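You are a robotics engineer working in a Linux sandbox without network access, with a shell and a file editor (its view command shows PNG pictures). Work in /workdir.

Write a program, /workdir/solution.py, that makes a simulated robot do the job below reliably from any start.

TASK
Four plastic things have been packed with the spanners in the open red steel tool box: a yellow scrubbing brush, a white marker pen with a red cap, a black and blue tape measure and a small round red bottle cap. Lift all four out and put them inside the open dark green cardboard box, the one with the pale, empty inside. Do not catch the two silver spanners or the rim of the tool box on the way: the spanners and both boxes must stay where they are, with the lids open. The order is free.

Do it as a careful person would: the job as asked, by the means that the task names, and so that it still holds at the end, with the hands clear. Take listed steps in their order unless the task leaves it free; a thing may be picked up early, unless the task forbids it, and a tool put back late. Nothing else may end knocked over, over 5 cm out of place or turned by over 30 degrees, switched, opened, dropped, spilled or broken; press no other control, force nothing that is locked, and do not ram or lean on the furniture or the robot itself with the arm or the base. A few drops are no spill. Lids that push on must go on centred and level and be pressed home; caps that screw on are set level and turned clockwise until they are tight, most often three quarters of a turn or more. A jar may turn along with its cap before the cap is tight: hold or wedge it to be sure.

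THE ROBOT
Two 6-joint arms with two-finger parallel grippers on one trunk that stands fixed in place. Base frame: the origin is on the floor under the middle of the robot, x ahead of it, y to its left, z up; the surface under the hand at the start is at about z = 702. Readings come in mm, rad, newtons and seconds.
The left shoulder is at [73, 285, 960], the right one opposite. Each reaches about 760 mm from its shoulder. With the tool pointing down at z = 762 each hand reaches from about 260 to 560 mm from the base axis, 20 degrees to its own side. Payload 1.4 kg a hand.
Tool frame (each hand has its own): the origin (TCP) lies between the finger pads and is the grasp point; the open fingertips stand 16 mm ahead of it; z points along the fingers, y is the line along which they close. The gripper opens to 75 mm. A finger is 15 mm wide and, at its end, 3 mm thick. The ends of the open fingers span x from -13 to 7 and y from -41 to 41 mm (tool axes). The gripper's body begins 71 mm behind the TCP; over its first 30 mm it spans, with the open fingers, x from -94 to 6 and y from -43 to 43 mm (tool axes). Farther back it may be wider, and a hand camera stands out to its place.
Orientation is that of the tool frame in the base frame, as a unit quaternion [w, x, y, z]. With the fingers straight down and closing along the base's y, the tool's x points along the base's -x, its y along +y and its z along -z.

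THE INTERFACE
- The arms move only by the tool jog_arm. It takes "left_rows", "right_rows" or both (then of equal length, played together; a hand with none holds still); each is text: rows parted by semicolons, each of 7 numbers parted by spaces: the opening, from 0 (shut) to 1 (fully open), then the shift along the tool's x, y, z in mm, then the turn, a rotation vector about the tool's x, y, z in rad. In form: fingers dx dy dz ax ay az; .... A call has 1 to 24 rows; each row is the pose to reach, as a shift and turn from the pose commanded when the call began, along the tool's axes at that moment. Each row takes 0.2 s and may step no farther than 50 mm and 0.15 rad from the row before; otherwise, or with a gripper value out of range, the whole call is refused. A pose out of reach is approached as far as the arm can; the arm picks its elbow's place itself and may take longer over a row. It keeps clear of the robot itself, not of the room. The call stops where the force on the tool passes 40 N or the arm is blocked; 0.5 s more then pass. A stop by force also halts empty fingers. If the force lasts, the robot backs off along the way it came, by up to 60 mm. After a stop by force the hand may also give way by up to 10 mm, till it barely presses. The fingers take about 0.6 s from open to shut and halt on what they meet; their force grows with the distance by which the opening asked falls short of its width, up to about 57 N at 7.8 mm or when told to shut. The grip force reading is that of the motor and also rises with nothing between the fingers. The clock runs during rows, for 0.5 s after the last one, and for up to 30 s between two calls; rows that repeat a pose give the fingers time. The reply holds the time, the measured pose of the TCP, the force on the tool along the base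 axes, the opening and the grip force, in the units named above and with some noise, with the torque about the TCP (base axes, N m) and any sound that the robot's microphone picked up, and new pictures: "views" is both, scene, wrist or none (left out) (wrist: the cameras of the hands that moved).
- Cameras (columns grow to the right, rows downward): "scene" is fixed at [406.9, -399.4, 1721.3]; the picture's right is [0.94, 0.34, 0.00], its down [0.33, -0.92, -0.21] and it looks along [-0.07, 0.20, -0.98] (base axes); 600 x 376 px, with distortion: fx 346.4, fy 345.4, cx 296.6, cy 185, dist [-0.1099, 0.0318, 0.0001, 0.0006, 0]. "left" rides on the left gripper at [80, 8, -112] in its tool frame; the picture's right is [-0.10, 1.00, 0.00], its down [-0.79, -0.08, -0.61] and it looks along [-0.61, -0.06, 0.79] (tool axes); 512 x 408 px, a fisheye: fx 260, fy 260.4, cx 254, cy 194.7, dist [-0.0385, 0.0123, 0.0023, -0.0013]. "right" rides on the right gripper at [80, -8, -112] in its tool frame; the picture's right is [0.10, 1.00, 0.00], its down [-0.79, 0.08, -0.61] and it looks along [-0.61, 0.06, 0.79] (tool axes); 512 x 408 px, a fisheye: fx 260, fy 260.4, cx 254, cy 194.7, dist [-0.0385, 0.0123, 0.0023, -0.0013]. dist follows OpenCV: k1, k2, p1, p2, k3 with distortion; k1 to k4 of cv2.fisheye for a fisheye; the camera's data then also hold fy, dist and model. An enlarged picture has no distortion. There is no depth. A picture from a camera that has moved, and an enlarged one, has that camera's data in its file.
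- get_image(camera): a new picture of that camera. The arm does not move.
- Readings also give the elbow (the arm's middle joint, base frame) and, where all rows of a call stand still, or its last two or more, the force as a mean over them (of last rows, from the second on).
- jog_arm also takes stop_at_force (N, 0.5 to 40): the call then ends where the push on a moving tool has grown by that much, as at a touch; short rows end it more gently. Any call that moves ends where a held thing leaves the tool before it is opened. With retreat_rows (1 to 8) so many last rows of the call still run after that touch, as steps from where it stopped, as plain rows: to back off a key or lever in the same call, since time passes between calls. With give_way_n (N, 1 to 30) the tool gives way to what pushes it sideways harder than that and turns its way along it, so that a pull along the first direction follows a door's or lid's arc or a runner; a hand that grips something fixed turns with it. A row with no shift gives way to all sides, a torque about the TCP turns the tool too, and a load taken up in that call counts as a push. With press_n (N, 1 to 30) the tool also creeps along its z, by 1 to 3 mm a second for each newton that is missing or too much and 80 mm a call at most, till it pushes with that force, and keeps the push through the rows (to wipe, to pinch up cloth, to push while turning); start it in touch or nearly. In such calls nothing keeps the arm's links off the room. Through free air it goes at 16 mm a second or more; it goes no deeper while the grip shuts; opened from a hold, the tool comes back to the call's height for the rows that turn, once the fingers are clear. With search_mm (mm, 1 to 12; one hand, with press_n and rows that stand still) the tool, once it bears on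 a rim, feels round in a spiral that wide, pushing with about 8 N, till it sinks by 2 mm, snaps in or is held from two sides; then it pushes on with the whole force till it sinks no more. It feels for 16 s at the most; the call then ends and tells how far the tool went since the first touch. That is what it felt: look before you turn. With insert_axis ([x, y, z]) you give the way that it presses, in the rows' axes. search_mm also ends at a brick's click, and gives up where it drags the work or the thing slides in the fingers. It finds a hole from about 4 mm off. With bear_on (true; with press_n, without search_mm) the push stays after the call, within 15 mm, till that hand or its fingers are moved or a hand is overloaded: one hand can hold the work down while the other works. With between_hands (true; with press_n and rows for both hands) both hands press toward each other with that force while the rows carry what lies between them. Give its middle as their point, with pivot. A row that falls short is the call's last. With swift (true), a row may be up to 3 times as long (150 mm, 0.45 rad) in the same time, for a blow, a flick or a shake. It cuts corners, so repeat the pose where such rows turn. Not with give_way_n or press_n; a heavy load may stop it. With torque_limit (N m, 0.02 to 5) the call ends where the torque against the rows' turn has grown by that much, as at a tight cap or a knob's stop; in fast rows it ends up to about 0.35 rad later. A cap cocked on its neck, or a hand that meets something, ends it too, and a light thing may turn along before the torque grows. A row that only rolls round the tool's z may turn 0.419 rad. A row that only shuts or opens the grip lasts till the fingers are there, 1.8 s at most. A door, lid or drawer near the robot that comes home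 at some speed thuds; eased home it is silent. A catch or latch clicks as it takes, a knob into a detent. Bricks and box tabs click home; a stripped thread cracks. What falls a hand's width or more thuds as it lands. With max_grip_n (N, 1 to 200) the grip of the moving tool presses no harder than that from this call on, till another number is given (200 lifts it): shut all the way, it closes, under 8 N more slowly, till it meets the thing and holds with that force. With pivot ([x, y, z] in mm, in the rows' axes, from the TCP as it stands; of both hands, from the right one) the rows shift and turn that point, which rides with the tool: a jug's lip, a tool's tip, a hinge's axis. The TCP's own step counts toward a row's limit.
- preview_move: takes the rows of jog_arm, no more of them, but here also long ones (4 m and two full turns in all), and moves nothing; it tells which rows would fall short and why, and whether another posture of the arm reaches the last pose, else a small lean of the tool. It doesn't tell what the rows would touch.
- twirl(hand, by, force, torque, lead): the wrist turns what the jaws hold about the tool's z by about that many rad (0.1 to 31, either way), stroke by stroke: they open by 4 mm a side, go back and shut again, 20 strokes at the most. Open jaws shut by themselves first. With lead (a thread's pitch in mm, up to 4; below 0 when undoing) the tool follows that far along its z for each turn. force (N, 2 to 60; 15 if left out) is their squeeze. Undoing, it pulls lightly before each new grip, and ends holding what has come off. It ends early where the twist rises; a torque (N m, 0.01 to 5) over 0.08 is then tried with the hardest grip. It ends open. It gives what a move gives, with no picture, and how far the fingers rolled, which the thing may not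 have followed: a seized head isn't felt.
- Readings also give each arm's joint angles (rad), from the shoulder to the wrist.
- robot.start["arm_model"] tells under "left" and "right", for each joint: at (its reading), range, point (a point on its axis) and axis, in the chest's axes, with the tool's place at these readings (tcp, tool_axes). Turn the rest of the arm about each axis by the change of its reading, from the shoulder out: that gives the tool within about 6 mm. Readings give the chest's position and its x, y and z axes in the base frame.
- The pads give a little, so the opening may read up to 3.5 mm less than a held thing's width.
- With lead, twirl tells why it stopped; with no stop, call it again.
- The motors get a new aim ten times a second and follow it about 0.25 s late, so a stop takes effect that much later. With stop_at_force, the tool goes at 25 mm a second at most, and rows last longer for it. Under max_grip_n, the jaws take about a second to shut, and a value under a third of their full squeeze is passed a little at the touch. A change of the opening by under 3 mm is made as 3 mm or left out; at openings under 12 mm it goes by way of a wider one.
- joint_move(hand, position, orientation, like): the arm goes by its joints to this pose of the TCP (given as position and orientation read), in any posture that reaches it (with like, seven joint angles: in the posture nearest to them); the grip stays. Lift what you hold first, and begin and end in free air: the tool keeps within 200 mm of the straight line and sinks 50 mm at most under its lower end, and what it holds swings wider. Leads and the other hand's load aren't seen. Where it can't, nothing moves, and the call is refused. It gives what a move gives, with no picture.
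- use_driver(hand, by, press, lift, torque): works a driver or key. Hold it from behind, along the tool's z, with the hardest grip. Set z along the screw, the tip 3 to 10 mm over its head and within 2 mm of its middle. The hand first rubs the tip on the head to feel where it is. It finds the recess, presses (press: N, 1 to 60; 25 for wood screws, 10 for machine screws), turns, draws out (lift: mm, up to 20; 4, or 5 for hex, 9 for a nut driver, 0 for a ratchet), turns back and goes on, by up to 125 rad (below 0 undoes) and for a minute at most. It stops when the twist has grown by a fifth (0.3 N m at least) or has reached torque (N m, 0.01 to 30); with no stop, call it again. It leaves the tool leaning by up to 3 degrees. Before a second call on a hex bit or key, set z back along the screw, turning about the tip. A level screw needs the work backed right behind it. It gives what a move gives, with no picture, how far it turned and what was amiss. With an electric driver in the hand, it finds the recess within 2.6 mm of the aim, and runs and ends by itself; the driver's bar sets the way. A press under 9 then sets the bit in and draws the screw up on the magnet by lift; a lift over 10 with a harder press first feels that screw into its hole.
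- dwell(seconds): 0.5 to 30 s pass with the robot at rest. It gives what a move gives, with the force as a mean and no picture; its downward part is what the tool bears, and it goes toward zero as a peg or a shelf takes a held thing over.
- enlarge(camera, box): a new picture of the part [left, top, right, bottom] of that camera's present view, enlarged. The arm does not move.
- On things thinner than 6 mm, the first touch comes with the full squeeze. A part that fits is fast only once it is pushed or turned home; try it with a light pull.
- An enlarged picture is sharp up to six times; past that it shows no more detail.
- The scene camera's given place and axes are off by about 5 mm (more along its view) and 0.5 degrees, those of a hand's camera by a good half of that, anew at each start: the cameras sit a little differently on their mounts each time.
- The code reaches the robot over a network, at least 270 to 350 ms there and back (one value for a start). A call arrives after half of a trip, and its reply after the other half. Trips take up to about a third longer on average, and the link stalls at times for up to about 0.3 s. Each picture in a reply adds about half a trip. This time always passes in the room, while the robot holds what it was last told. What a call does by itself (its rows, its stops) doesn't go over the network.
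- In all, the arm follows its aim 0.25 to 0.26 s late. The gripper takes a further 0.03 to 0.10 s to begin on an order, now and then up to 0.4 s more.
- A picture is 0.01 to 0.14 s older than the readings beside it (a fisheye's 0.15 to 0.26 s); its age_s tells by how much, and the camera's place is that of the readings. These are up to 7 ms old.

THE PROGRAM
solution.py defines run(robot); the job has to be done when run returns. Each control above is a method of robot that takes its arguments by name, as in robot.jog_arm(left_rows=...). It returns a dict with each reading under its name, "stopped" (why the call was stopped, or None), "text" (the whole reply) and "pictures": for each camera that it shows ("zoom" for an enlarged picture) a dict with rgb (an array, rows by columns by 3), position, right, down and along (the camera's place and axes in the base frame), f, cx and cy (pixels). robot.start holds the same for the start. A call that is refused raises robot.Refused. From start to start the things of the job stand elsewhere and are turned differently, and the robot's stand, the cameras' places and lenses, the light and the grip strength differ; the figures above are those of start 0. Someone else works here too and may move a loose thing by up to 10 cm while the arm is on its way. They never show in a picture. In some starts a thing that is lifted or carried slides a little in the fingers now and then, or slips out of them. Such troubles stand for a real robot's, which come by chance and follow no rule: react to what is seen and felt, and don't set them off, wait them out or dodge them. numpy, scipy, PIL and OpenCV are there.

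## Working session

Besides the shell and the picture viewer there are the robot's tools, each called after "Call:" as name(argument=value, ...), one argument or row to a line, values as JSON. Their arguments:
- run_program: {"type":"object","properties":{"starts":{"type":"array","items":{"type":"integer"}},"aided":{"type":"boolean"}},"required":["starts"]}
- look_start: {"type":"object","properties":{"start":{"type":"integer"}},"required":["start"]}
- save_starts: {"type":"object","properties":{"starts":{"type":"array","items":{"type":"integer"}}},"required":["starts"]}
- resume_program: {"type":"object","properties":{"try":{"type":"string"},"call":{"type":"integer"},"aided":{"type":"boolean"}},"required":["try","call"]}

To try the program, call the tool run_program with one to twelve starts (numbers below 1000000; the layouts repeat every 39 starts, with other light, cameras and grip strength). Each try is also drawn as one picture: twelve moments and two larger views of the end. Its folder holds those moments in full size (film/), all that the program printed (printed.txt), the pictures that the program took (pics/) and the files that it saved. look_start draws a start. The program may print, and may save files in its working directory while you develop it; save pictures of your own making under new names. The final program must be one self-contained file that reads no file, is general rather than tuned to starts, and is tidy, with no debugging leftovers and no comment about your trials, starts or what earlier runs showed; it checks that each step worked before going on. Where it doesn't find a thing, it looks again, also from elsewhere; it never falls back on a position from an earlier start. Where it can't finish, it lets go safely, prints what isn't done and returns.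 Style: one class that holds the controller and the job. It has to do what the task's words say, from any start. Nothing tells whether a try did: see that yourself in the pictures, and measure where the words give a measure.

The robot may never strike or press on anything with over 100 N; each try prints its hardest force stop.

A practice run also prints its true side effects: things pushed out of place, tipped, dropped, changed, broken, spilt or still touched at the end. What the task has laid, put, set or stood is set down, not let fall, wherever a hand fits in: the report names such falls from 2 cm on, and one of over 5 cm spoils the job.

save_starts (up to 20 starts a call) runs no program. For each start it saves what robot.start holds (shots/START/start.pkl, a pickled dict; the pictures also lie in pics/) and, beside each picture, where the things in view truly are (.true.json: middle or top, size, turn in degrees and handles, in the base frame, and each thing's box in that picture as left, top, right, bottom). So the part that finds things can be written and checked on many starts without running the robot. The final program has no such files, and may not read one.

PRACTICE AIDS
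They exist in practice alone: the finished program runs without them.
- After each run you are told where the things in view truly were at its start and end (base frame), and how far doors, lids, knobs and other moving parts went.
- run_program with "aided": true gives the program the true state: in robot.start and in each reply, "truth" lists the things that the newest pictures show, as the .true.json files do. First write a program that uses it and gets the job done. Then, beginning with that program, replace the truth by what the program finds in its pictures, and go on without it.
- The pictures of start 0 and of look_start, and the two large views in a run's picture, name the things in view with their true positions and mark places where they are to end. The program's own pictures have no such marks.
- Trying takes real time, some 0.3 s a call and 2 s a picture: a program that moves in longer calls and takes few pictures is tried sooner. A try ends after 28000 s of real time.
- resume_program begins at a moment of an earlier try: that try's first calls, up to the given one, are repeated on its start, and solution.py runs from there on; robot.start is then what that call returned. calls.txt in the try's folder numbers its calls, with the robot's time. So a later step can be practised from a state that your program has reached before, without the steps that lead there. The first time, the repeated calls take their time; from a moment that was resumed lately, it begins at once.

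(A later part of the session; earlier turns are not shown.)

```bash
cd /workdir && cat src/f_act.py && grep -n "SHAPES" -A75 src/a_geom.py | sed -n 1,130p
```

```text
    # ------------------------------------------------------------------------------------- taking and putting

    def holds(self, hand):
        held = self.arms[hand].held
        return held is not None and 0.45 * held.hold.width < self.opening(hand) < held.hold.width + 7

    def reach_for(self, name, hand, tool, path):
        """Bring the hand to the tool pose, which is meant for the thing where it is believed to be now."""
        planned = self.things[name]
        self.odds.setdefault(name, 1.0)

        def look(picture):
            self.watch_things(hand, picture, name)
            q = joints_for(hand, self.things[name] @ inverse(planned) @ tool)
            if self.room_now(hand, name)(q).min() < 2:
                raise RuntimeError(f'there is no room at the {name}')
            return q

        path, room = self.approach(hand, path, self.place_of(planned), look, name)
        self.follow(hand, path, room, speed=12)
        self.settle(hand, path[-1], 2.2)
        miss = (inverse(tool_pose(hand, path[-1])) @ self.tool(hand))[:3, 3]
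        if np.linalg.norm(miss) > 9:
            raise RuntimeError(f'the {hand} hand does not get to the {name}')
        return miss

    def take(self, grasp, path):
        hand, name = grasp.hand, grasp.name
        self.misses.append(grasp.hold)      # until it is seen to hold
        miss = self.reach_for(name, hand, grasp.tool, path)
        self.set_grip(hand, 0, max_grip_n=SHAPES[name].force)
        grasp.origin, grasp.carried = self.things.pop(name), shift(-miss[0], 0, -miss[2]) @ grasp.carried
        self.arms[hand].held = grasp
        DEBUG('grip', name, self.opening(hand), miss)
        upright = grasp.origin[2, 2] > 0.9      # a hold bears out the way it lies; a miss speaks against it
        self.odds[name] = 1.0 if self.holds(hand) == upright else 1.2
        if not self.holds(hand):
            self.let_go(hand, grasp.origin)
            del self.things[name]
            raise RuntimeError(f'the {hand} hand did not get hold of the {name}')
        self.misses.pop()

    def check_hold(self, hand):
        if not self.holds(hand):
            raise RuntimeError(f'the {self.arms[hand].held.name} has slipped out of the hand')

    def landing(self, grasp, thing, q):
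        """Joint angles near q that bring the load to the pose thing, as upright as there is room for."""
        hand, name, shares = grasp.hand, grasp.name, np.linspace(0, 1, 5)
        tilt = twist_of(inverse(thing) @ tool_pose(hand, q) @ grasp.carried) * [0, 0, 0, 1, 1, 1]
        poses = set_down(name, thing @ np.array([pose_of(tilt * share) for share in shares]), level_of(name, thing))
        choice = joints_for(hand, poses @ inverse(grasp.carried))
        cost = risk(self.room_with(grasp)(choice)).sum(1) + risk(100 * self.slack(hand, choice), 12)
        DEBUG('landing', tilt[3:] / DEG, cost)
        return choice[np.argmin(cost + (shares * np.linalg.norm(tilt) / (5 * DEG)) ** 2)]

    def over(self, grasp, q):
        """Joint angles straight above these, to lower the load from; the same ones if there is no room above."""
        above, room = joints_for(grasp.hand, shift(z=SLIDE + 5) @ tool_pose(grasp.hand, q)), self.room_with(grasp)
        return above if room(above).min() > min(room(q).min() - 2, 8) and self.slack(grasp.hand, above) > 0.04 else q

    def put(self, hand, thing, path, q):
        """Carry what the hand holds along the path, and lower it till it stands at the pose thing, with joints q."""
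        held = self.arms[hand].held

        def look(picture):
            nonlocal q
            self.check_hold(hand)
            if held.name == 'brush':        # its round handle lets it swing
                self.watch_load(hand, picture)
                q = self.landing(held, thing, q)
            return self.over(held, q)

        path, room = self.approach(hand, path, self.place_of(thing), look)
        DEBUG('straight down', (tool_pose(hand, path[-1]) - tool_pose(hand, q))[2, 3] > 5)
        path, goal = resample([*path, q], 2), tool_pose(hand, q)
        above = max((tool_pose(hand, path)[:, 2, 3] > goal[2, 3] + SLIDE + 3).sum(), 2)
        self.follow(hand, path[:above], room, speed=12)
        self.settle(hand, path[above - 1], 3.5)
        self.check_hold(hand)
        self.follow(hand, [*path[above - 1:], joints_for(hand, shift(z=-4) @ goal)], speed=7)
        DEBUG('put', held.name, (self.tool(hand) - goal)[:3, 3], self.reading[hand + '_wrist_force'], self.opening(hand))
        self.relieve(hand)
        self.check_hold(hand)
        self.let_go(hand, shift(*(self.tool(hand) - goal)[:2, 3]) @ thing)

    def let_go(self, hand, thing):
        """Open the fingers, with the thing at that pose, and take the hand away."""
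        arm = self.arms[hand]
        held, arm.held = arm.held, None
        self.things[held.name] = thing
        self.set_grip(hand, max(held.hold.width, self.opening(hand)) + 12)
        if self.tool(hand)[2, 2] > -0.5:        # a finger lies under the thing, and is drawn out lengthwise
            room = self.room(hand, self.opening(hand), self.surroundings(hand, (held.name,)))
            self.glide(hand, self.tool(hand) @ shift(z=-np.arange(0.0, 50, 2)), room)
            self.things[held.name] = settled(held.name, thing)
        self.park(hand, 'packed' if self.place_of(thing) == 'card' else held.name)

    def move(self, options, later=()):
        """Take a thing and set it down elsewhere. Nothing is lifted until there is a clear path for it."""
        for _ in range(4):
            way = self.leave_room(options, later)[0] if later else options[0]
            grasp, hand = way.grasp, way.grasp.hand
            DEBUG('move', grasp.name, hand, grasp.cost, way.cost, 'width', grasp.hold.width, 'to', way.thing[:3, 3])
            self.make_ready(hand, grasp.opening)
            path = self.route(hand, self.joints(hand), grasp.q, self.room_now(hand, grasp.name))
            carry = self.route(hand, grasp.q, self.over(grasp, way.q), self.room_with(grasp), loaded=True)
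            if path is not None and carry is not None:
                self.take(grasp, path)
                fade = np.clip(1 - np.arange(len(carry)) / 8, 0, 1)[:, None]
                return self.put(hand, way.thing, carry + fade * (self.joints(hand) - carry[0]), way.q)
            options = [other for other in options if other.grasp is not grasp] or options[1:] or options
        raise RuntimeError(f'there is no clear path for the {grasp.name}')

    def drag(self, way):
        """Press the shut fingertips on the thing's top and slide it to where it is easier to take."""
        hand, name, before = way.hand, way.name, self.things[way.name]
        DEBUG('drag', name, hand, way.cost, way.after, (way.thing - before)[:2, 3], np.arccos(-way.tools[[0, -1], 2, 2]) / DEG)
        self.make_ready(hand, 0)
        above = shift(z=HOVER) @ way.tools
        self.reach_for(name, hand, above[0], self.path_to(hand, joints_for(hand, above[0]), self.room_now(hand, name)))
        offset = shift(*np.outer((self.things[name] - before)[:3, 3], np.linspace(1, 0, len(above))))
        stroke = joints_for(hand, offset @ shift(z=-PRESS - 3 * min(self.shifts[name] - 1, 3)) @ way.tools)
        clear = joints_for(hand, shift(z=HOVER) @ above[-1])
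        for path in ([self.joints(hand), stroke[0]], stroke, [stroke[-1], clear]):
            self.follow(hand, path, speed=6)
        self.things[name] = way.thing
        self.park(hand, name)
        del self.things[name]       # the next survey finds where it has really got to

    def make_ready(self, hand, opening):
        self.get_bearings(hand)
        self.park(other_than(hand))
        self.set_grip(hand, opening, max_grip_n=200 if opening else 10)

    def free_hands(self):
        """After a mishap: set down again, where it was taken, what a hand still holds."""
        for hand, arm in self.arms.items():
            if self.holds(hand):
                goal = self.landing(arm.held, arm.held.origin, arm.held.q)
                path = self.path_to(hand, self.over(arm.held, goal), self.room_now(hand), loaded=True)
                self.put(hand, arm.held.origin, path, goal)
            arm.held = None

    # ----------------------------------------------------------------------------------------------- the job

    def left_over(self):
        return [name for name in TO_MOVE if name not in self.things or self.place_of(self.things[name]) != 'card']

    def work_on(self, name, later):
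        """One step toward getting this thing into the green box; False if there is none."""
        packed = [other for other in TO_MOVE if other not in self.left_over()]
        options, patient, first = self.options(name, 'card'), self.shifts[name] < 3, None
        if options and later:       # a rough plan for all, to be refined below
            options = self.options(name, 'card', stack=self.leave_room(options, later)[1] > CLASH)
        if not options or patient and options[0].grasp.cost > AWKWARD:
            first = self.best_shift(name, options[0].cost + 4 if options else CLASH)
        if not first and not options:
            options = self.options(name, 'card', stack=True)
            if self.needs_righting(name) or not options and not self.options(name, 'card', packed):
                first = self.best_shift(name, CLASH, packed)        # needed whatever else is moved
            if patient and not first:
                first = self.best_repacking(name, packed, min([2 * CLASH] + [way.cost for way in options]))
        if first:
            self.shifts[name] += 1
            self.drag(first) if hasattr(first, 'tools') else self.move([first])
        elif options:
            self.move(options, later)
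        return bool(first or options)

    def advance(self):
        """Work on the first thing that allows it; one that has given trouble goes to the back."""
        todo = sorted(self.left_over(), key=lambda name: (self.tries[name] - self.shifts[name]) // 4)
        for name in todo:
            self.tries[name] += 1
            if name in self.things and self.work_on(name, [other for other in todo if other != name]):
                return
        self.misses.clear()
        for name in todo:       # nothing could be done, so the next survey looks for them afresh
            self.things.pop(name, None)

    def take_stock(self):
        self.free_hands()
        self.survey()

    def succeeds(self, step):
        try:
            step()
        except Exception as trouble:
            print('Trouble:', trouble)
            DEBUG(traceback.format_exc(-3) if not isinstance(trouble, RuntimeError) else '')
            return False
        return True

    def run(self):
        self.succeeds(self.set_out)
        mishaps = 0
        while mishaps < 4:
            mishaps = 0 if self.succeeds(self.take_stock) else mishaps + 1
            if not mishaps:
                if all(self.tries[name] >= 12 for name in self.left_over()):
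                    break
                self.succeeds(self.advance)
        for hand in HANDS:
            self.succeeds(lambda: self.withdraw(hand))
        left = self.left_over()
        print('Not in the green box: ' + ', '.join(left) if left else 'All four things are in the green box.')

    def withdraw(self, hand):
        """Lower what the hand may still hold as far as there is room, let go of it, and park."""
        held = self.arms[hand].held
        if self.holds(hand):
            self.glide(hand, shift(z=-np.arange(0.0, 400, 2)) @ self.tool(hand), self.room_now(hand))
            self.let_go(hand, self.tool(hand) @ held.carried)
        self.park(hand)


def run(robot):
    Job(robot).run()
312:SHAPES = {
313-    'tape measure': Record(
314-        clues=('dark',), parts=[(1, prism(TAPE_SIDE, 1, -15, 15)), (0, TAPE_CLIP), (0, TAPE_CLIP * [-1, -1, 1])],
315-        blocks=[(0,)], rests=[shift()] + LYING, topple=0.85, force=45, weight=1.5, leans=(), leeway=4,
316-        holds=[hold((x, 0, 45), (0, 1, 0), 32, (-8, 0, 8), abs(x) / 25, (-24, -12, 0, 12, 24)) for x in (-13, 0, 13)]
317-        + [hold((0, 0, 33), (0, 0, 1), 67, cost=1), hold((-1, 0, 34), (1, 0, 0), 68, (-8, 0, 8), 9)]),
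318-    'marker pen': Record(
319-        clues=('white', 'red'),
320-        parts=[((1, 0), prism(loop(8.4, 8.4, 8), 0, *np.linspace(-60, 18, 6))),
321-               ((0, 1), prism(loop(9.2, 9.2, 8), 0, *np.linspace(20, 67.5, 4))),
322-               ((0, 1), prism(loop(7.5, 7.5, 8), 0, -67.5, -61))],
323-        blocks=[(0, 1, 2)], rests=[shift()], force=30, weight=0.2, leans=(-26, -13, 13, 26), leeway=3,
324-        holds=[hold((x, 0, 0), (0, 1, 0), 16.5, (-12, -6, 0, 6, 12), abs(x) / 30, (-12, 0, 12), False)
325-               for x in (-45, -25, -3, 35)]),
326-    'bottle cap': Record(
327-        clues=('red',), parts=[(1, prism(loop(20, 20), 2, -11, 11))],
328-        blocks=[(0,)], rests=[shift(), LYING[0]], topple=0.7, force=18, weight=0.1, leans=(-20, -10, 10, 20), leeway=5,
329-        holds=[hold((0, 0, 0), (np.cos(a), np.sin(a), 0), 40, (-8, 0, 8)) for a in np.arange(12) * 15 * DEG]
330-        + [hold((0, 0, 0), (0, 0, 1), 22)]),
331-    'brush': Record(
332-        clues=('yellow',),
333-        parts=[(0, prism(BRUSH_BLOCK * 0.9, 2, 0, 12)), (1, prism(BRUSH_BLOCK, 2, 24, 35)),
334-               (1, prism(BRUSH_HANDLE, 0, *np.linspace(-52, 35, 5))),
335-               (1, np.vstack([prism(loop(9, 12, 6) - [63, 0], 2, 36, 68), prism(BRUSH_HANDLE, 0, -52)])),
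336-               (1, np.vstack([prism(loop(9, 12, 6) + [50, 0], 2, 36, 64), prism(BRUSH_HANDLE, 0, 35)])),
337-               (0, BRUSH_UNDERSIDE)],
338-        blocks=[(0, 1), (2,), (3,), (4,)],
339-        rests=[shift()] + [turn(0, side * 100 * DEG) @ turn(2, side * 4 * DEG) for side in (1, -1)],
340-        topple=1.0, force=50, weight=1.0, leans=(), leeway=1,
341-        holds=[hold((3, 0, 73), (0, 1, 0), 26, (-45, -33, -22, -11, 0, 11, 22, 33, 45), 0, (-10, 0, 10), False),
342-               hold((0, 0, 74), (0, 0, 1), 20, (-30, -15, 0, 15, 30), 1, flat=False)]
343-        + [hold((-3, y, 19), (0, 0, 1), 37, (-30, -20, -10, 0, 10, 20, 30), 1) for y in (-18, 18)]),
344-    'long spanner': spanner(174, 30),
345-    'short spanner': spanner(141, 23),
346-    'bottle': Record(
347-        clues=('ruddy', 'dark'),
348-        parts=[((0.5, 0), prism(loop(36, 36), 2, 0, 100)),
349-               ((1, 0), np.vstack([prism(loop(36, 36), 2, 100, 135), prism(loop(18, 18), 2, 172)])),
350-               ((0, 2), prism(loop(19, 19), 2, 174, 194))], blocks=[(0, 1, 2)]),
351-}
352-TO_MOVE = ('marker pen', 'tape measure', 'bottle cap', 'brush')     # the tall brush would bar the way if it came sooner
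353-SPANNERS = ('long spanner', 'short spanner')
354-TO_FIND = ('brush', 'tape measure', 'marker pen', 'bottle cap') + SPANNERS
355-ROUND, LONG = ('bottle cap', 'bottle'), ('marker pen', 'brush')
356-
357-
358-def corners_of(name):
359:    return np.vstack([points for _, points in SHAPES[name].parts])
360-
361-
362-def balls_of(name, T):
363-    points = apply(T, corners_of(name))
364-    return np.c_[points, np.ones(len(points))]
365-
366-
367-def filling_of(name):
368-    """Balls on and inside the thing, so that it can't straddle another unnoticed."""
369:    points = np.vstack([part + np.array(inward) * (part.mean(0) - part) for _, part in SHAPES[name].parts
370-                        for inward in (0, (0, 1, 0), (0.5, 0, 0.5), (0.2, 0.5, 0))])
371-    points = np.unique(points.round(), axis=0)
372-    return np.c_[points, np.ones(len(points))]
373-
374-
375-def thing_solids(name, T, tag=None):
376:    shape = SHAPES[name]
377-    clouds = [np.vstack([shape.parts[i][1] for i in block]) for block in shape.blocks]
378-    return [solid(T, c.min(0), c.max(0), tag=tag or name, round_=name in ROUND) for c in clouds]
379-
380-
381-def level_of(name, T):
382-    return apply(T, corners_of(name))[..., 2].min(-1)
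383-
384-
385-def set_down(name, T, level):
386-    """The poses T, raised or lowered until the thing rests on that level."""
387-    return shift(z=level - level_of(name, T)) @ T
388-
389-
390-def settled(name, T):
391-    """The pose in which the thing comes to rest if it is let go at T."""
392:    rest = max(SHAPES[name].rests, key=lambda rest: rest[2] @ T[2])
393-    return set_down(name, planar(*T[:2, 3], yaw_of(T) - yaw_of(rest)) @ rest, level_of(name, T))
394-
395-
396-def attitude_of(T):
397-    """The way a thing lies, apart from its place and heading."""
398-    return inverse(planar(*T[:2, 3], yaw_of(T), T[2, 3])) @ T
```

```bash
cd /workdir && cat src/c_ctrl.py
```

```text
# -------------------------------------------------------------------------------------------------- the job

FRICTION = np.array([3, 10, 4, 4, 5, 6]) / 1000     # how far each joint trails its aim, in rad
ARM_DOUBT = np.r_[np.array([1.5, 1.2, 1.2, 2.5, 2.5, 3]) * DEG, 10, 10, 4]
NUDGE = 4.0         # gap credited to things in the green box, where a nudge does no harm
SLIDE = 10.0        # how far a carried thing may slide down in the fingers unnoticed
HOVER = 7.0         # height over a thing's top from which the fingertips press down to drag it
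PRESS = 11.0        # how far below the top they are then aimed; the soft arm makes a few newtons of it
AWKWARD = 17        # the cost of a grasp beyond which it is worth shifting the thing first
RASH = 26           # the cost beyond which a shift is not worth its risk; each try at the thing adds 2
CLASH = 100         # the cost of planning one thing where it bars the way for another


class Job:
    """The controller and the job. A step that goes wrong raises RuntimeError, and the job takes stock anew."""

    def __init__(self, robot):
        self.robot, self.reading = robot, robot.start
        self.boxes, self.things, self.berths, self.charts, self.arms = {}, {}, {}, {}, {}
        self.bottles, self.first_scene, self.alarms, self.misses = [], None, [], []
        self.tries, self.shifts, self.odds = dict.fromkeys(TO_MOVE, 0), dict.fromkeys(TO_MOVE, 0), {}
        self.balance = {camera: balance_of(picture) for camera, picture in robot.start['pictures'].items()}
        for hand in HANDS:
            mount = inverse(self.read_pose(hand)) @ view_of(robot.start['pictures'][hand]).pose
            self.arms[hand] = Record(
                aim=self.read_joints(hand), sense=np.zeros(6), grip=1.0, mount=mount, drift=0.2,
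                fitted=False, error=np.zeros(9), doubt=np.diag(ARM_DOUBT ** 2), seen_at=None, held=None)

    # ------------------------------------------------------------------------------------- where the arms are

    def read_pose(self, hand):
        T = shift(*self.reading[hand + '_position'])
        T[:3, :3] = Rotation.from_quat(np.roll(self.reading[hand + '_orientation'], -1)).as_matrix()
        return T

    def read_joints(self, hand):
        return joints_for(hand, self.read_pose(hand))

    def tool(self, hand, error=None):
        """The tool's true pose: the readings, put right by six joint offsets and a shift."""
        error = self.arms[hand].error if error is None else error
        return shift(*error[6:]) @ tool_pose(hand, self.read_joints(hand) + error[:6])

    def joints(self, hand):
        return joints_for(hand, self.tool(hand))

    def as_read(self, hand, q):
        """What the readings say at these true joint angles."""
        error = self.arms[hand].error
        return joints_for(hand, shift(*-error[6:]) @ tool_pose(hand, q)) - error[:6]

    def opening(self, hand):
        return self.reading[hand + '_opening']

    # ------------------------------------------------------------------------------------------------ moving

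    def jog(self, hand, aims, **options):
        """One call that takes the commanded pose through these joint angles."""
        arm, aims = self.arms[hand], joints_for(hand, tool_pose(hand, aims), least_bend=0.25)
        steps = inverse(tool_pose(hand, arm.aim)) @ tool_pose(hand, aims)
        rows = '; '.join(' '.join(f'{value:.5f}' for value in (arm.grip, *twist_of(T))) for T in steps)
        self.reading = self.robot.jog_arm(**{hand + '_rows': rows}, **options)
        arm.aim = aims[-1]
        if self.reading['stopped']:
            arm.aim, arm.drift = self.read_joints(hand), 1.0
            raise RuntimeError(f'the {hand} arm was stopped: {self.reading["stopped"]}')

    def lead(self, hand, q):
        """How far the aim has to lead these joint angles, against friction and the load's weight."""
        arm = self.arms[hand]
        return FRICTION * arm.sense + (SHAPES[arm.held.name].weight * sag(hand, q) if arm.held else 0)

    def rows_along(self, hand, path, room, speed):
        """Readings to pass through, one for each row: short steps where it is tight, and a rest at the end."""
        path = resample(path, 3)
        stride = speed if room is None else np.clip(0.8 * room(path).min(1), 7, speed)[1:]
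        path = self.as_read(hand, path)
        tools = tool_pose(hand, path)
        moves = np.array([twist_of(T) for T in inverse(tools[:-1]) @ tools[1:]])
        sweep = np.max([np.linalg.norm(moves[:, :3], axis=1), np.linalg.norm(moves[:, 3:], axis=1) * 300,
                        np.abs(np.diff(path, axis=0) * LEVER).max(1) / 2], axis=0)
        clock = np.r_[0, np.cumsum(sweep / stride)]
        ticks = np.linspace(0, clock[-1], int(clock[-1]) + 2)
        ticks = np.r_[ticks[1:-1], ticks[-1] - 0.3 * ticks[1], ticks[-1], ticks[-1]]
        return np.stack([np.interp(ticks, clock, column) for column in path.T], 1)

    def follow(self, hand, path, room=None, speed=40.0, look=False):
        """Move along a path of true joint angles. With look, the last reply holds the hand's picture."""
        arm, before = self.arms[hand], self.read_joints(hand)
        rows = self.rows_along(hand, path, room, speed)
        trim = arm.aim - before - self.lead(hand, before)
        parts = np.array_split(rows, (len(rows) + 23) // 24)
        for part in parts:
            aims, travel = [], 0.0
            for q in part:
                step, before = q - before, q
                travel += np.linalg.norm(step * LEVER)
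                arm.sense = np.clip(arm.sense + np.where(np.abs(step) * LEVER > 0.25, step / 0.0015, 0), -1, 1)
                trim = trim * np.exp(-np.linalg.norm(step * LEVER) / 40)
                aims.append(q + self.lead(hand, q) + trim)
            views = {'views': 'wrist'} if look and part is parts[-1] else {}
            self.jog(hand, self.ease_in(hand, np.array(aims)), **views)
            off = (tool_pose(hand, before) - self.read_pose(hand))[:3, 3]
            if np.linalg.norm(off) > 30:
                raise RuntimeError(f'the {hand} arm is {np.linalg.norm(off):.0f} mm off its path')
            if travel > 80:     # after a stop the commanded pose is known only roughly, and is learnt anew
                arm.aim = arm.aim - arm.drift * (before - self.read_joints(hand))
                arm.drift = max(arm.drift / (1 + arm.drift), 0.05)

    def ease_in(self, hand, aims):
        """Shorten any row that would be too long a step from the one before."""
        before = self.arms[hand].aim
        for aim in aims:
            step = twist_of(inverse(tool_pose(hand, before)) @ tool_pose(hand, aim))
            excess = max(np.linalg.norm(step[:3]) / 47, np.linalg.norm(step[3:]) / 0.14, 1)
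            aim[:] = before = before + (aim - before) / excess
        return aims

    def settle(self, hand, q, tolerance):
        """Correct what friction and sag have left, until the fingertips are at their goal or meet something."""
        before = np.inf
        for _ in range(3):
            miss = np.linalg.norm((self.tool(hand) - tool_pose(hand, q))[:3, 3])
            if miss < tolerance or miss > 0.8 * before:
                break
            before = miss
            self.follow(hand, [self.joints(hand), q], speed=8)

    def relieve(self, hand):
        """Stop pressing on whatever is in the way."""
        self.jog(hand, self.ease_in(hand, np.linspace(self.arms[hand].aim, self.read_joints(hand), 4)[1:]))

    def set_grip(self, hand, opening, **options):
        self.arms[hand].grip = float(np.clip(opening / FULL_OPENING, 0, 1))
        self.jog(hand, self.arms[hand].aim[None], **options)

    def go(self, hand, q, target=None, look=False):
        room = self.room_now(hand, target)
        self.follow(hand, self.path_to(hand, q, room), room, look=look)

    def glide(self, hand, tools, room):
        """Take the tool slowly through these poses, as far as there is room."""
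        path = joints_for(hand, tools)
        gap = room(path).min(1)
        free = np.cumprod((gap > min(gap[0] - 2, 6)) & (self.slack(hand, path) > 0)).sum()
        self.follow(hand, path[:max(free, 2)], speed=10)

    def approach(self, hand, path, place, look, target=None):
        """Follow the path into a place, with stops from which the hand's camera can tell where the hand is.
        At each, look(picture) gives the goal anew. The last stretch is left to the caller."""
        located, room = False, self.room_now(hand, target)
        for distance in (170, 90, 35):
            path = resample(path, 3)
            steps = np.linalg.norm(np.diff(tool_pose(hand, path)[:, :3, 3], axis=0), axis=1)
            stop, tight = np.searchsorted(np.cumsum(steps), steps.sum() - np.array([distance, 90])) + 1
            if distance > 90 and (stop == 1 or room(path[stop:tight + 1]).min() > 18):
                continue
            stop = next((i for i in range(stop, 5 * located, -3) if self.has_sight(hand, path[i], place)), None)
            if stop is None:
                continue
            self.follow(hand, path[:stop + 1], room, look=True)
            picture, path = self.reading['pictures'][hand], path[stop:]
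            if self.locate(hand, picture, place):
                located, goal = True, look(picture)
                room = self.room_now(hand, target)
                path = self.bend(hand, path, goal, room)
            elif not located:
                raise RuntimeError(f'the {hand} hand does not see what it should in front of it')
        return path, room

    def park(self, hand, target=None):
        if np.abs(self.read_joints(hand) - PARKED).max() > 0.25:
            self.go(hand, PARKED, target)
```

```bash
cd /workdir && cat dev/t_holds.py && ./py dev/t_holds.py 2>&1 | tail -70; grep -n "TAPE_SIDE\|TAPE_CLIP" src/a_geom.py | head; grep -n "^def hold" -A8 src/a_geom.py; grep -n "^def hand_balls" -A22 src/a_geom.py; grep -n "^def risk" -A6 src/a_geom.py
```

```text
"""outcome of each grasp in the logged runs, by thing and hold"""
import glob,re,collections
st=collections.defaultdict(list)
for f in sorted(glob.glob('runs/0*/debug.txt')):
    run=f.split('/')[1]
    if int(run[:3])<10 or int(run[:3]) in range(23,30) or int(run[:3])==17: continue
    cur=None
    for l in open(f):
        m=re.search(r'\] move (.*?) (right|left) (\S+) \S+ width (\S+)',l)
        if m: cur=[m[1],m[4],run,m[3],None];continue
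        if not cur: continue
        m=re.search(r'\] grip \D* (\S+) (.*)',l)
        if m: cur[4]=(m[1],m[2])
        if '] put ' in l: st[cur[0],cur[1]].append(('ok',*cur[2:]));cur=None
        elif 'Trouble' in l:
            st[cur[0],cur[1]].append((re.sub(r'.*Trouble: |right |left |\(.*\)|; the comm.*|\d+ mm','',l.strip())[:70],*cur[2:]));cur=None
for k,v in sorted(st.items()):
    print(k,len(v),sum(x[0]=='ok' for x in v))
    for x in v:
        if x[0]!='ok' and 'not where' not in x[0] or k[1]=='68': print('     ',x)
      ('the bottle cap has slipped out of the hand', '011_start59', '9.96', ('44.5', '[-1.2 -0.6 -1.8]'))
      ('there is no room at the bottle cap', '016_start2044', '12.43', None)
      ('the arm is  off its path', '016_start75', '11.25', ('38.9', '[-0.8  1.7 -0.1]'))
      ('the hand did not get hold of the bottle cap', '018_start2046', '5.06', ('21.2', '[ 1.1  0.1 -0.4]'))
      ('the hand did not get hold of the bottle cap', '018_start2046', '7.87', ('21.2', '[-1.2  0.4 -1.7]'))
      ('the hand did not get hold of the bottle cap', '018_start2046', '14.77', ('4.6', '[-0.5 -0.5 -0.9]'))
('brush', '26') 88 79
      ('the arm is  off its path', '011_start55', '16.26', None)
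      ('the arm is  off its path', '012_start64', '2.35', ('25.8', '[ 0.  -1.3  1.1]'))
      ('the hand did not get hold of the brush', '016_start2046', '5.79', ('0.9', '[-1.3 -0.  -0.2]'))
      ('the arm was stopped: stopped in row 6 : the held thing the tool', '018_start50', '12.09', ('22.2', '[ 0.9  1.1 -0.6]'))
      ('the hand does not get to the brush', '021_start3913', '1.25', None)
      ('the hand does not get to the brush', '022_start3918', '6.01', None)
      ('the arm was stopped: stopped in row 6 : the held thing the tool', '022_start3931', '2.12', ('25.7', '[1.4 0.6 0.5]'))
('brush', '37') 3 1
      ('the hand does not get to the brush', '015_start64', '6.54', None)
      ('the hand did not get hold of the brush', '015_start64', '5.33', ('0.0', '[-3.  -6.7 -3.5]'))
('marker pen', '16.5') 93 76
      ('the hand does not get to the marker pen', '010_start55', '11.59', None)
      ('the arm was stopped: stopped in row 9 : the held thing the tool', '010_start68', '14.92', ('15.8', '[-1.  -0.8  0.5]'))
      ('the arm was stopped: stopped in row 5 : the held thing the tool', '018_start1', '3.96', ('19.2', '[-1.9 -0.  -0.6]'))
      ('the hand did not get hold of the marker pen', '018_start64', '15.04', ('0.0', '[-0.9 -1.5 -1.2]'))
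      ('forced', '020_start1', '3.42', ('15.8', '[-1.1  1.6  0.1]'))
      ('forced', '020_start64', '15.05', ('15.6', '[ 0.4 -0.8 -0.9]'))
      ('the arm was stopped: stopped in row 6 : the held thing the tool', '021_start3915', '4.08', ('19.4', '[-0.5 -1.5 -1. ]'))
      ('there is no clear path for the arm', '022_start3933', '5.75', ('16.1', '[-0.5  1.3 -0.6]'))
('tape measure', '32') 63 48
      ('there is no clear path for the arm', '011_start59', '16.27', None)
      ('the arm was stopped: stopped in row 8 : the held thing the tool', '011_start59', '1.8', ('31.9', '[-1.1 -1.   0.6]'))
      ('the arm was stopped: stopped in row 5 : the held thing the tool', '012_start59', '2.09', ('31.9', '[0.7 0.6 1.1]'))
      ('the arm was stopped: stopped in row 5 : the held thing the tool', '012_start61', '1.31', ('31.9', '[ 1.7 -0.1 -1.2]'))
      ('the arm was stopped: stopped in row 6 : the held thing the tool', '012_start61', '1.35', ('31.9', '[ 0.3 -1.3 -0. ]'))
      ('the arm was stopped: stopped in row 6 : the held thing the tool', '012_start61', '1.25', ('31.9', '[-1.   0.4 -1.3]'))
      ('the arm was stopped: stopped in row 11 : the held thing the tool', '012_start61', '4.7', ('31.9', '[0.2 0.6 1.1]'))
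      ('the arm was stopped: stopped in row 7 : the held thing the tool', '012_start64', '4.92', ('31.8', '[3.3 3.  3.8]'))
      ('the arm is  off its path', '018_start75', '19.38', ('31.7', '[ 0.2 -1.4 -0. ]'))
      ('there is no clear path for the arm', '018_start75', '7.0', None)
      ('there is no clear path for the arm', '018_start75', '7.02', None)
      ('the arm was stopped: stopped in row 6 : the held thing the tool', '022_start3931', '1.24', ('31.9', '[ 0.2 -0.4 -1. ]'))
      ('the hand did not get hold of the tape measure', '022_start3931', '1.11', ('0.0', '[ 0.4  1.1 -1.5]'))
      ('the hand did not get hold of the tape measure', '022_start3931', '0.97', ('0.0', '[ 1.4 -0.6  0.4]'))
('tape measure', '68') 28 24
      ('ok', '010_start67', '13.54', ('71.8', '[0.7 1.6 0.4]'))
      ('ok', '011_start55', '13.72', ('71.4', '[ 0.6  0.6 -1.3]'))
      ('ok', '011_start59', '20.58', ('74.1', '[-1.3 -1.1 -0.4]'))
      ('ok', '011_start65', '13.06', ('71.6', '[0.4 0.5 1. ]'))
      ('ok', '011_start72', '25.41', ('72.4', '[0.6 1.7 0.5]'))
      ('the arm was stopped: stopped in row 6 : the held thing the tool', '011_start75', '14.47', ('71.3', '[ 0.9 -0.8  1.2]'))
      ('ok', '011_start77', '13.55', ('71.6', '[0.1 0.6 0.1]'))
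      ('ok', '012_start57', '13.89', ('71.8', '[0.1 0.3 0.5]'))
      ('ok', '012_start75', '14.47', ('71.3', '[-2.  -0.1 -0.2]'))
      ('ok', '012_start94', '13.72', ('71.5', '[ 0.8 -0.4  1.4]'))
      ('ok', '016_start2044', '14.72', ('71.6', '[0.1 0.3 0.6]'))
      ('ok', '016_start2046', '13.6', ('71.5', '[-0.2 -0.3  2.1]'))
      ('ok', '016_start2054', '13.31', ('71.3', '[ 1.2  1.1 -1.2]'))
      ('ok', '016_start2056', '13.93', ('72.1', '[ 0.4  1.  -0. ]'))
      ('there is no clear path for the arm', '016_start2061', '20.37', None)
      ('ok', '016_start2066', '13.6', ('71.5', '[0.4 0.6 1.1]'))
      ('ok', '018_start2044', '13.77', ('71.6', '[-0.4 -0.   0.9]'))
      ('ok', '018_start2046', '13.6', ('71.3', '[ 0.  -0.7 -0.1]'))
      ('ok', '022_start3916', '14.09', ('71.5', '[-1.4 -0.9  0.2]'))
      ('ok', '022_start3918', '13.84', ('71.7', '[-0.3  0.   1.5]'))
      ('ok', '022_start3926', '12.9', ('71.5', '[ 0.8 -0.4  0.6]'))
      ('the hand did not get hold of the tape measure', '022_start3928', '13.5', ('0.0', '[ 1.2 -0.4 -0.1]'))
      ('ok', '022_start3928', '15.94', ('73.2', '[-1.1  0.6 -0.5]'))
      ('there is no clear path for the tape measure', '022_start3931', '13.83', None)
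      ('ok', '022_start3931', '13.83', ('66.4', '[-1.6  0.4 -0.4]'))
      ('ok', '022_start3932', '14.1', ('71.4', '[ 0.1 -0.6  0.4]'))
      ('ok', '022_start3933', '22.67', ('72.0', '[ 0.5 -0.1 -0.6]'))
      ('ok', '022_start3936', '14.4', ('71.2', '[-0.6 -0.5  0.3]'))
303:TAPE_SIDE = rim((-35, 0), (35, 0), (36, 30), (31, 48), (24, 61), (13, 65), (0, 66), (-13, 64), (-24, 56), (-32, 44),
305:TAPE_CLIP = np.array([(-11, 15, 16), (-11, 15, 62), (11, 15, 62), (11, 15, 16)], float)
314:        clues=('dark',), parts=[(1, prism(TAPE_SIDE, 1, -15, 15)), (0, TAPE_CLIP), (0, TAPE_CLIP * [-1, -1, 1])],
285:def hold(point, axis, width, rolls=(0,), cost=0.0, skews=(0,), flat=True):
286-    """Where the pads go, along which line they close, and by how much the tool may be rolled or skewed off it."""
287-    return Record(point=np.array([point], float), axis=np.array(axis, float), width=width, rolls=rolls, cost=cost,
288-                  skews=skews, flat=flat)
289-
290-
291-def spanner(length, head):
292-    x = length / 2 - head / 2
293-    return Record(parts=[(1, prism(rim((-x, -5), (x, -5), (x, 5), (-x, 5)), 2, 2, 5)),
147:def hand_balls(hand, opening):
148-    """Fingertips, rest of the fingers, gripper body and camera as balls in the tool frame."""
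149-    def both(*strings):
150-        balls = np.vstack(strings) + [0, opening / 2, 0, 0]
151-        return np.vstack([balls, balls * [1, -1, 1, 1]])
152-    tips = both(beads(1.5, (4.5, 8, -12), (4.5, 1.5, 14.5), (-4, 1.5, 14.5), (-26, 3, -12), gap=7),
153-                beads(1.5, (4.5, 1.5, 4), (4.5, 1.5, -8)))
154-    fingers = both(beads(3, (3, 9, -21), (3, 23, -52), (-91, 23, -53), (-62, 8, -41), (-35, 3, -21)),
155-                   beads(3, (3, 23, -63), (-91, 23, -63), gap=16), beads(3, (-20, 7, -20), (-22, 17, -42)),
156-                   beads(3, (3, 3, -22), (3, 3, -52)), beads(3, (-91, 3, -53), (-91, 12, -53)))
157-    rail = [(1, -38), (1, 38), (-89, 38), (-89, -38), (1, -38)]
158-    body = np.vstack([beads(5, *[(x, y, z) for x, y in rail], gap=16) for z in (-68, -81)]
159-                     + [beads(29, (-44, 0, -95), (-44, 0, -170), gap=15), beads(14, (-83, 0, -86), (-83, 0, -98))])
160-    y = -8 * SIDE[hand]
161-    return [tips, fingers, body, np.vstack([beads(7, (-12, 0, -122), (70, y, -122)), [[88, y, -122, 19]]])]
162-
163-
164-LINK_BALLS = [beads(44, (0, 0, 60), (0, 0, 264), gap=35),
165-              np.vstack([beads(37, (10, 0, 55), (215, 0, 60), gap=25), [[0, 0, 0, 52]]]),
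166-              np.array([[0, 0, 0, 44], [22, 0, 18, 42], [42, 0, 42, 36]], float),
167-              np.array([[0, 0, 10, 33], [0, 0, 28, 35], [0, 0, 46, 37]], float)]
168-
169-
209:def risk(gap, scale=15.0):
210-    """Cost of a gap: about 1 at the given scale, rising fast below it."""
211-    floor = scale / 4
212-    return (scale / np.maximum(gap, floor)) ** 2 - (scale / FAR) ** 2 + 4 * np.maximum(floor - gap, 0)
213-
214-
215-# ---------------------------------------------------------------------------------- shapes of boxes and things
```

```bash
cd /workdir && cat dev/t_shift.py; ls runs; nproc
```

```text
"""offline: play the job's decisions on true layouts"""
from t_plan import *
from multiprocessing import Pool
def one(s):
    J=setup(s);out=[str(s)];t=time.time()
    def move(options,later=()):
        w,c=J.leave_room(options,later) if later else (options[0],0);g=w.grasp;J.arms[g.hand].seen_at=g.q;p=J.place_of(J.things[g.name]);J.things[g.name]=w.thing
        z=level_of(g.name,w.thing)-FLOOR;roll=abs(np.arcsin(w.tool[2,1]))/DEG
        S=J.surroundings(None,(g.name,))[1:];gp=gaps([(w.thing[None],filling_of(g.name))],S)[0,0]
        gs=[min([x for x,s in zip(gp,S) if s.tag==tag],default=60) for tag in ('card','packed')]
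        out.append(f'| {"clash " if c>100 else ""}{g.name[:4]} {g.hand[0]}{g.hold.width:.0f} {g.cost:.0f}+{w.cost-g.cost:.0f}'+(f' r{roll:.0f}' if roll>9 else '')+(' RELAY' if J.place_of(w.thing)=='steel' else ' REPACK' if p=='card' else f' [{gs[0]:.0f},{gs[1]:.0f}]' if g.name=='brush' else '')+(f' RISE{z:.0f}' if z>1 else ''))
    def drag(w):
        out.append(f'| drag {w.name[:4]} {w.hand[0]} {w.cost:.0f}>{w.after:.0f}');J.things[w.name]=w.thing
    J.move,J.drag=move,drag
    while not all(J.tries[n]>=8 for n in J.left_over()): J.advance()
    return ' '.join(out+['LEFT '+str(J.left_over()) if J.left_over() else '',f'{time.time()-t:.0f}s'])
with Pool(2) as p:
    for r in p.imap(one,[int(a) for a in sys.argv[1:]] or [s for s in starts if s<39 and s!=9]+[55]): print(r,flush=True)
003_start3
004_start3
005_start3
006_start0
006_start1
006_start18
006_start2
006_start22
006_start26
006_start28
006_start29
006_start33
006_start34
006_start37
006_start8
007_start0
008_start18
008_start41
009_start103
009_start18
009_start41
010_start41
010_start44
010_start47
010_start55
010_start67
010_start68
011_start47
011_start55
011_start59
011_start65
011_start68
011_start71
011_start72
011_start73
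011_start75
011_start77
012_start107
012_start110
012_start111
012_start49
012_start50
012_start57
012_start59
012_start61
012_start63
012_start64
012_start75
012_start94
015_start64
016_start2044
016_start2046
016_start2054
016_start2056
016_start2057
016_start2060
016_start2061
016_start2062
016_start2066
016_start50
016_start64
016_start75
017_start0
017_start1
017_start2
017_start22
017_start3
017_start37
017_start41
017_start44
018_start1
018_start111
018_start2044
018_start2046
018_start2061
018_start37
018_start41
018_start50
018_start64
018_start75
020_start1
020_start48
020_start64
021_start3904
021_start3906
021_start3907
021_start3912
021_start3913
021_start3914
021_start3915
021_start3917
021_start3919
021_start3921
021_start3923
021_start3927
022_start3916
022_start3918
022_start3926
022_start3928
022_start3929
022_start3930
022_start3931
022_start3932
022_start3933
022_start3935
022_start3936
022_start3938
023_start3900
023_start3901
023_start3905
023_start3910
023_start3911
023_start3920
023_start3922
023_start3924
023_start3925
023_start3931
023_start3934
023_start3937
024_start3920
025_start3924
026_start3924
027_start3924
028_start3924
029_start3924
030_start222020
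030_start236860
030_start290491
030_start347704
030_start385581
030_start407392
030_start522431
030_start626608
030_start633997
030_start64300
030_start730581
030_start976115
031_start730581
032_start730581
033_start730581
034_start730581
2
```

```bash
cd /workdir && grep -h "" /dev/null; for f in $(grep -l "\] drag " runs/0*/debug.txt); do echo "== $f"; grep -A4 "\] drag " $f | cut -c1-170 | grep -v "pack\|^--" | head -12; done 2>&1 | head -190
```

```text
== runs/009_start18/debug.txt
[50 149s] drag bottle cap left 4.47 1.68 [-15.6  88.6] [44.7 22.4]
[53 169s] register 278 [3.  0.7 1.5]
[53 169s] recheck bottle cap 1.0 0.68 0.7 [-1.4 -1.9]
[54 172s] register failed 2.5 16 13
[61 189s] map card 0 [ 372.1 -230.8] 1.54 0.89
== runs/010_start67/debug.txt
[49 170s] drag bottle cap left 3.68 2.39 [-15.6  88.6] [44.3 11.1]
[52 192s] register 482 [ 2.8 -2.4  0.5]
[52 192s] recheck bottle cap 1.0 0.82 0.86 [ 0.5 -1.7]
[53 195s] register 325 [ 0.8 -1.2 -0.5]
[53 195s] recheck bottle cap 0.83 0.82 0.87 [ 1.2 -1.1]
== runs/011_start55/debug.txt
[8 36s] drag marker pen left 2.51 13.72 [-5.2 29.5] [25.8 25.8]
[9 36s] fingers [ 2.5  0.3 -8.2] 0.88
[12 58s] register 429 [-5.2  2.4  3.3]
[14 70s] register 267 [-3.  -0.6 -0.9]
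[14 70s] recheck brush 0.61 0.85 0.88 [ 1.9 -1.5]
[22 90s] drag marker pen left 3.4 13.72 [ 5.2 29.5] [22.9 22.9]
[25 108s] register 383 [-0.2 -0.3  0.5]
[25 108s] recheck brush 0.61 0.86 0.89 [ 2.  -1.1]
[25 108s] recheck marker pen 1.0 0.81 0.83 [-0.2 -1.2]
[26 110s] register 384 [0.6 0.7 0.2]
[34 129s] drag marker pen left 7.93 14.06 [15. 26.] [21.5 21.5]
[37 147s] register 406 [-1.1 -1.7 -0. ]
== runs/011_start59/debug.txt
[130 455s] drag bottle cap left 38.7 1.87 [ 10.4 -59.1] [18.8 18.8]
[132 475s] PRINT Trouble: the left arm was stopped: stopped in row 20 (left hand): the force on the tool passed its limit at 43 N (the readings are from after the stop); 
[132 475s] 
[135 481s] map card 0 [ 444.3 -145.4] 111.29 0.98
[136 481s] map steel 0 [582.  140.4] 6.08 0.98
[136 481s] drag bottle cap left 37.81 1.85 [ 10.4 -59.1] [18.9 18.9]
[138 496s] PRINT Trouble: the left arm was stopped: stopped in row 22 (left hand): the arm was blocked (hand on something outside); the commanded pose is now the measured
[138 496s] 
[141 502s] map card 0 [ 444.4 -145.3] 111.31 0.97
[142 502s] map steel 0 [582.  140.1] 6.09 0.98
[142 502s] drag bottle cap left 38.87 1.87 [ 10.4 -59.1] [18.9 18.9]
[144 515s] register 444 [ 4.3 -1.1  3.9]
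== runs/011_start65/debug.txt
[39 135s] drag bottle cap right 2.55 1.84 [-10.4  59.1] [37.3 18.7]
[41 156s] register 495 [-1.4 -2.8 -2.7]
[41 156s] recheck bottle cap 1.0 0.69 0.75 [-0.7  2.7]
[42 159s] register 390 [ 0.8  0.6 -0.4]
[42 159s] recheck bottle cap 1.0 0.76 0.8 [-0.2  2.3]
== runs/011_start71/debug.txt
[15 65s] drag marker pen left 3.83 7.53 [-10.4 -59.1] [5.7 0. ]
[16 65s] fingers [ 0.5  1.6 -5.1] 0.94
[17 80s] register 461 [ 2.8 -2.2 -1.3]
[19 90s] register 475 [ 0.9 -5.5  1.7]
[19 90s] recheck brush 1.0 0.96 0.98 [ 1.6 -1.5]
[63 221s] drag bottle cap left 2.76 2.23 [-15.6  88.6] [28.7  7.2]
[65 240s] register 500 [ 2.2  4.2 -1.6]
[65 240s] recheck bottle cap 0.98 0.75 0.77 [0.9 1.7]
[66 242s] register 385 [1.2 0.5 0.2]
[66 242s] recheck bottle cap 1.0 0.72 0.74 [0.2 1.3]
== runs/011_start72/debug.txt
[24 94s] drag tape measure left 1.94 5.15 [ 23.  -19.3] [9.5 9.5]
[26 110s] register 473 [-1. -1.  2.]
[26 110s] recheck tape measure 1.0 0.63 0.68 [-0.6  0.8]
[26 110s] recheck bottle cap 0.99 0.67 0.71 [0.6 3.2]
[27 113s] register 475 [ 0.3 -0.3  0.5]
[33 127s] drag tape measure left 3.13 5.7 [10.4 59.1] [13.3  0. ]
[35 143s] register 487 [-0.2  0.4 -0.6]
[35 143s] recheck bottle cap 0.99 0.7 0.73 [0.9 1.9]
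[35 143s] recheck tape measure 1.0 0.68 0.72 [0.4 0.3]
[36 145s] register 480 [ 0.4 -0.2  0.1]
[43 161s] drag tape measure left 2.85 5.8 [-10.4  59.1] [11.9  0. ]
[45 174s] register 482 [-0.   0.1 -0.2]
== runs/011_start75/debug.txt
[5 13s] drag marker pen left 1.13 15.52 [ 5.2 29.5] [15.2 15.2]
[6 13s] fingers [-3.1  1.9 -0.9] 0.93
[7 37s] register 469 [ 8.2 16.1 -3.1]
[9 48s] register 386 [ 0.9 -7.1  1.5]
[9 48s] recheck marker pen 1.0 0.85 0.83 [ 0.4 -0.5]
== runs/011_start77/debug.txt
[42 140s] drag bottle cap left 2.57 2.24 [-10.4  59.1] [24. 12.]
[43 140s] fingers [-4.5  0.3  4.6] 0.93
[44 159s] register 471 [8.1 1.7 1.4]
[46 173s] register 500 [ 1.7 -3.1  2.8]
[46 173s] recheck bottle cap 1.0 0.8 0.82 [-1.1  1.2]
== runs/012_start110/debug.txt
[45 189s] drag bottle cap left 2.44 4.9 [11.3 64. ] [27.8 14. ]
[47 210s] register 484 [ 1.2 -0.9  0.3]
[47 210s] recheck bottle cap 1.0 0.8 0.82 [ 0.6 -0.2]
[48 212s] register 321 [ 1.2 -0.2 -0.2]
[48 212s] recheck bottle cap 0.99 0.8 0.81 [0.1 0.3]
== runs/012_start111/debug.txt
[25 121s] drag tape measure left 1.45 13.71 [ 6.9 39.4] [9.5 0. ]
[27 142s] register 481 [-1.3 -3.2  2.8]
[27 142s] recheck tape measure 0.99 0.64 0.67 [-0.9  0.9]
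[27 142s] recheck bottle cap 1.0 0.62 0.64 [ 0.5 -0.4]
[28 144s] register 306 [ 0.2 -1.6 -0.2]
[60 242s] drag bottle cap left 2.79 15.62 [-15.6  88.6] [43.2 21.7]
[62 264s] register 479 [ 0.1  1.  -0.7]
[62 264s] recheck bottle cap 1.0 0.77 0.78 [ 0.7 -0.9]
[63 267s] register 336 [ 0.6 -0.1  0. ]
[63 267s] recheck bottle cap 1.0 0.73 0.75 [ 0.5 -2. ]
== runs/012_start57/debug.txt
[45 184s] drag bottle cap left 4.38 7.23 [-15.6  88.6] [45.9 23. ]
[46 184s] fingers [ 0.5  1.7 -2.4] 0.9
[48 204s] register 468 [ 1.1 12.9 -0.1]
[50 216s] register 270 [ 2.7 -1.3  2.1]
[50 216s] recheck bottle cap 1.0 0.73 0.76 [-1.1  0.1]
== runs/012_start75/debug.txt
[45 188s] drag bottle cap left 1.44 4.98 [-6.9 39.4] [28.3 21.2]
[47 206s] register 495 [-2.1 -3.2  5.8]
[47 206s] recheck brush 0.47 0.96 0.95 [ 1.9 -2. ]
[47 206s] recheck bottle cap 1.0 0.78 0.83 [-2.3 -2.6]
[48 209s] register 307 [ 1.2 -1.5  0.5]
[57 227s] drag bottle cap left 1.41 5.04 [-6.9 39.4] [28.3 21.3]
[59 241s] register 498 [-0.6 -0.2  0. ]
[59 241s] recheck bottle cap 1.01 0.79 0.83 [-0.6 -2.3]
[60 244s] register 338 [ 1.3  0.2 -0. ]
[60 244s] recheck bottle cap 1.0 0.77 0.79 [-1.  -3.6]
[69 263s] drag bottle cap left 1.44 5.12 [-6.9 39.4] [28.3 21.2]
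[71 278s] register 490 [-0.4 -0.9 -0.1]
== runs/012_start94/debug.txt
[52 228s] drag bottle cap left 4.02 7.12 [15.6 88.6] [44.8 11.3]
[55 254s] register 483 [0.2 0.5 4.7]
[55 254s] recheck bottle cap 1.0 0.74 0.81 [0.7 2.3]
[56 258s] register 139 [-0.1 -1.2 -0.2]
[65 283s] map card 0 [ 387.5 -237.3] -2.43 0.9
== runs/016_start2044/debug.txt
[43 199s] drag bottle cap left 4.04 4.82 [15.6 88.6] [44.3 11.2]
[46 231s] register 486 [7.5 6.9 2.5]
[46 231s] recheck bottle cap 1.0 0.77 0.78 [-0.6 -0.1]
[47 234s] register 182 [ 1.3 -0.1 -0. ]
[56 259s] map card False [ 398.2 -227. ] -2.46 0.91
[61 285s] drag bottle cap left 2.59 4.61 [-11.3  64. ] [29.  14.5]
[63 306s] register 491 [2.  2.7 0.1]
[63 306s] recheck bottle cap 1.0 0.79 0.8 [ 1.  -1.1]
[64 310s] register 499 [ 0.6  0.1 -0.1]
[64 310s] recheck bottle cap 1.0 0.79 0.86 [ 2.3 -2.9]
== runs/016_start2046/debug.txt
[49 228s] drag bottle cap left 5.14 8.35 [15.6 88.6] [44. 11.]
[52 276s] register 259 [5.6 0.4 4.2]
[52 276s] recheck bottle cap 1.01 0.72 0.76 [-0.6 -1.2]
[53 278s] register 172 [0.7 0.1 0.1]
[53 278s] recheck bottle cap 0.98 0.66 0.68 [ 0.4 -0. ]
== runs/016_start2054/debug.txt
[40 182s] drag bottle cap right 2.73 7.41 [11.3 64. ] [37.  18.5]
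[42 215s] register 486 [-0.8 -5.  -2.4]
[42 215s] recheck bottle cap 0.99 0.75 0.76 [ 0.4 -0.6]
[43 218s] register 351 [-0.2 -0.7 -2. ]
[43 218s] recheck bottle cap 0.99 0.79 0.8 [ 0.  -0.6]
== runs/016_start2056/debug.txt
[48 223s] drag bottle cap left 3.92 7.73 [15.6 88.6] [44.9 11.3]
[51 265s] register 491 [-0.3  2.  -0.8]
[51 265s] recheck bottle cap 1.0 0.74 0.79 [ 0.5 -2.9]
[52 268s] register 283 [0.2 1.2 0.3]
[52 268s] recheck bottle cap 0.99 0.76 0.79 [-0.1 -2.7]
== runs/016_start2060/debug.txt
[43 194s] drag bottle cap left 2.5 5.33 [11.3 64. ] [28.8 21.7]
[45 220s] register 499 [ 0.9 -3.5  2.1]
[45 220s] recheck bottle cap 1.0 0.75 0.79 [0.4 2.2]
[46 223s] register 341 [0.9 0.2 0. ]
[46 223s] recheck bottle cap 1.0 0.75 0.8 [0.2 1.8]
== runs/016_start2061/debug.txt
[54 316s] drag tape measure left 1.56 6.69 [20.  34.6] [9.1 0. ]
[56 350s] register 488 [-3.4 -1.1  2.5]
[56 350s] recheck tape measure 1.0 0.69 0.75 [2.8 0.3]
[56 350s] recheck bottle cap 0.99 0.73 0.74 [1. 0.]
[57 352s] register 437 [-0.3 -1.5  0.2]
[87 498s] drag bottle cap left 3.05 7.9 [15.6 88.6] [43.3 10.9]
[89 531s] register 484 [-1.   0.3  1.3]
[89 531s] recheck bottle cap 1.0 0.78 0.79 [0.2 0.1]
[90 534s] register 407 [ 0.4 -0.   0.2]
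[90 534s] recheck bottle cap 1.0 0.77 0.79 [-0.4  0.4]
== runs/016_start2066/debug.txt
[43 181s] drag bottle cap left 2.66 7.41 [-11.3  64. ] [24. 12.]
[44 181s] fingers [-7.2 -1.6  2.2] 0.93
[45 209s] register 475 [0.5 0.9 2.3]
[47 220s] register 488 [ 0.   2.1 -1.2]
[47 220s] recheck bottle cap 1.0 0.76 0.79 [0.7 0.9]
== runs/018_start111/debug.txt
[35 200s] drag tape measure left 1.41 9.79 [ 6.9 39.4] [9.7 0. ]
[37 236s] register 488 [-1.2 -4.   2.2]
[37 236s] recheck tape measure 0.99 0.62 0.64 [-1.4  1.4]
[37 236s] recheck bottle cap 1.0 0.59 0.62 [-0.3  1.2]
[38 238s] register 315 [ 0.1 -1.3  0.2]
[46 257s] drag tape measure left 2.03 8.8 [20.  34.6] [7.9 0. ]
[48 289s] register 447 [-0.6  0.3 -0.6]
[48 289s] recheck bottle cap 0.92 0.67 0.76 [-2.1  1.9]
[48 289s] recheck tape measure 0.98 0.77 0.81 [-0.9 -1.5]
[49 292s] register 360 [ 0.3 -1.3  0.3]
[79 406s] drag bottle cap left 2.83 7.68 [-15.6  88.6] [43.4 21.8]
[82 440s] register 470 [ 0.2  1.9 -0.7]
== runs/018_start2044/debug.txt
[8 45s] drag marker pen left 2.72 17.12 [-6.9 39.4] [24.7 18.6]
[9 45s] fingers [  5.   -0.8 -10.6] 0.91
```

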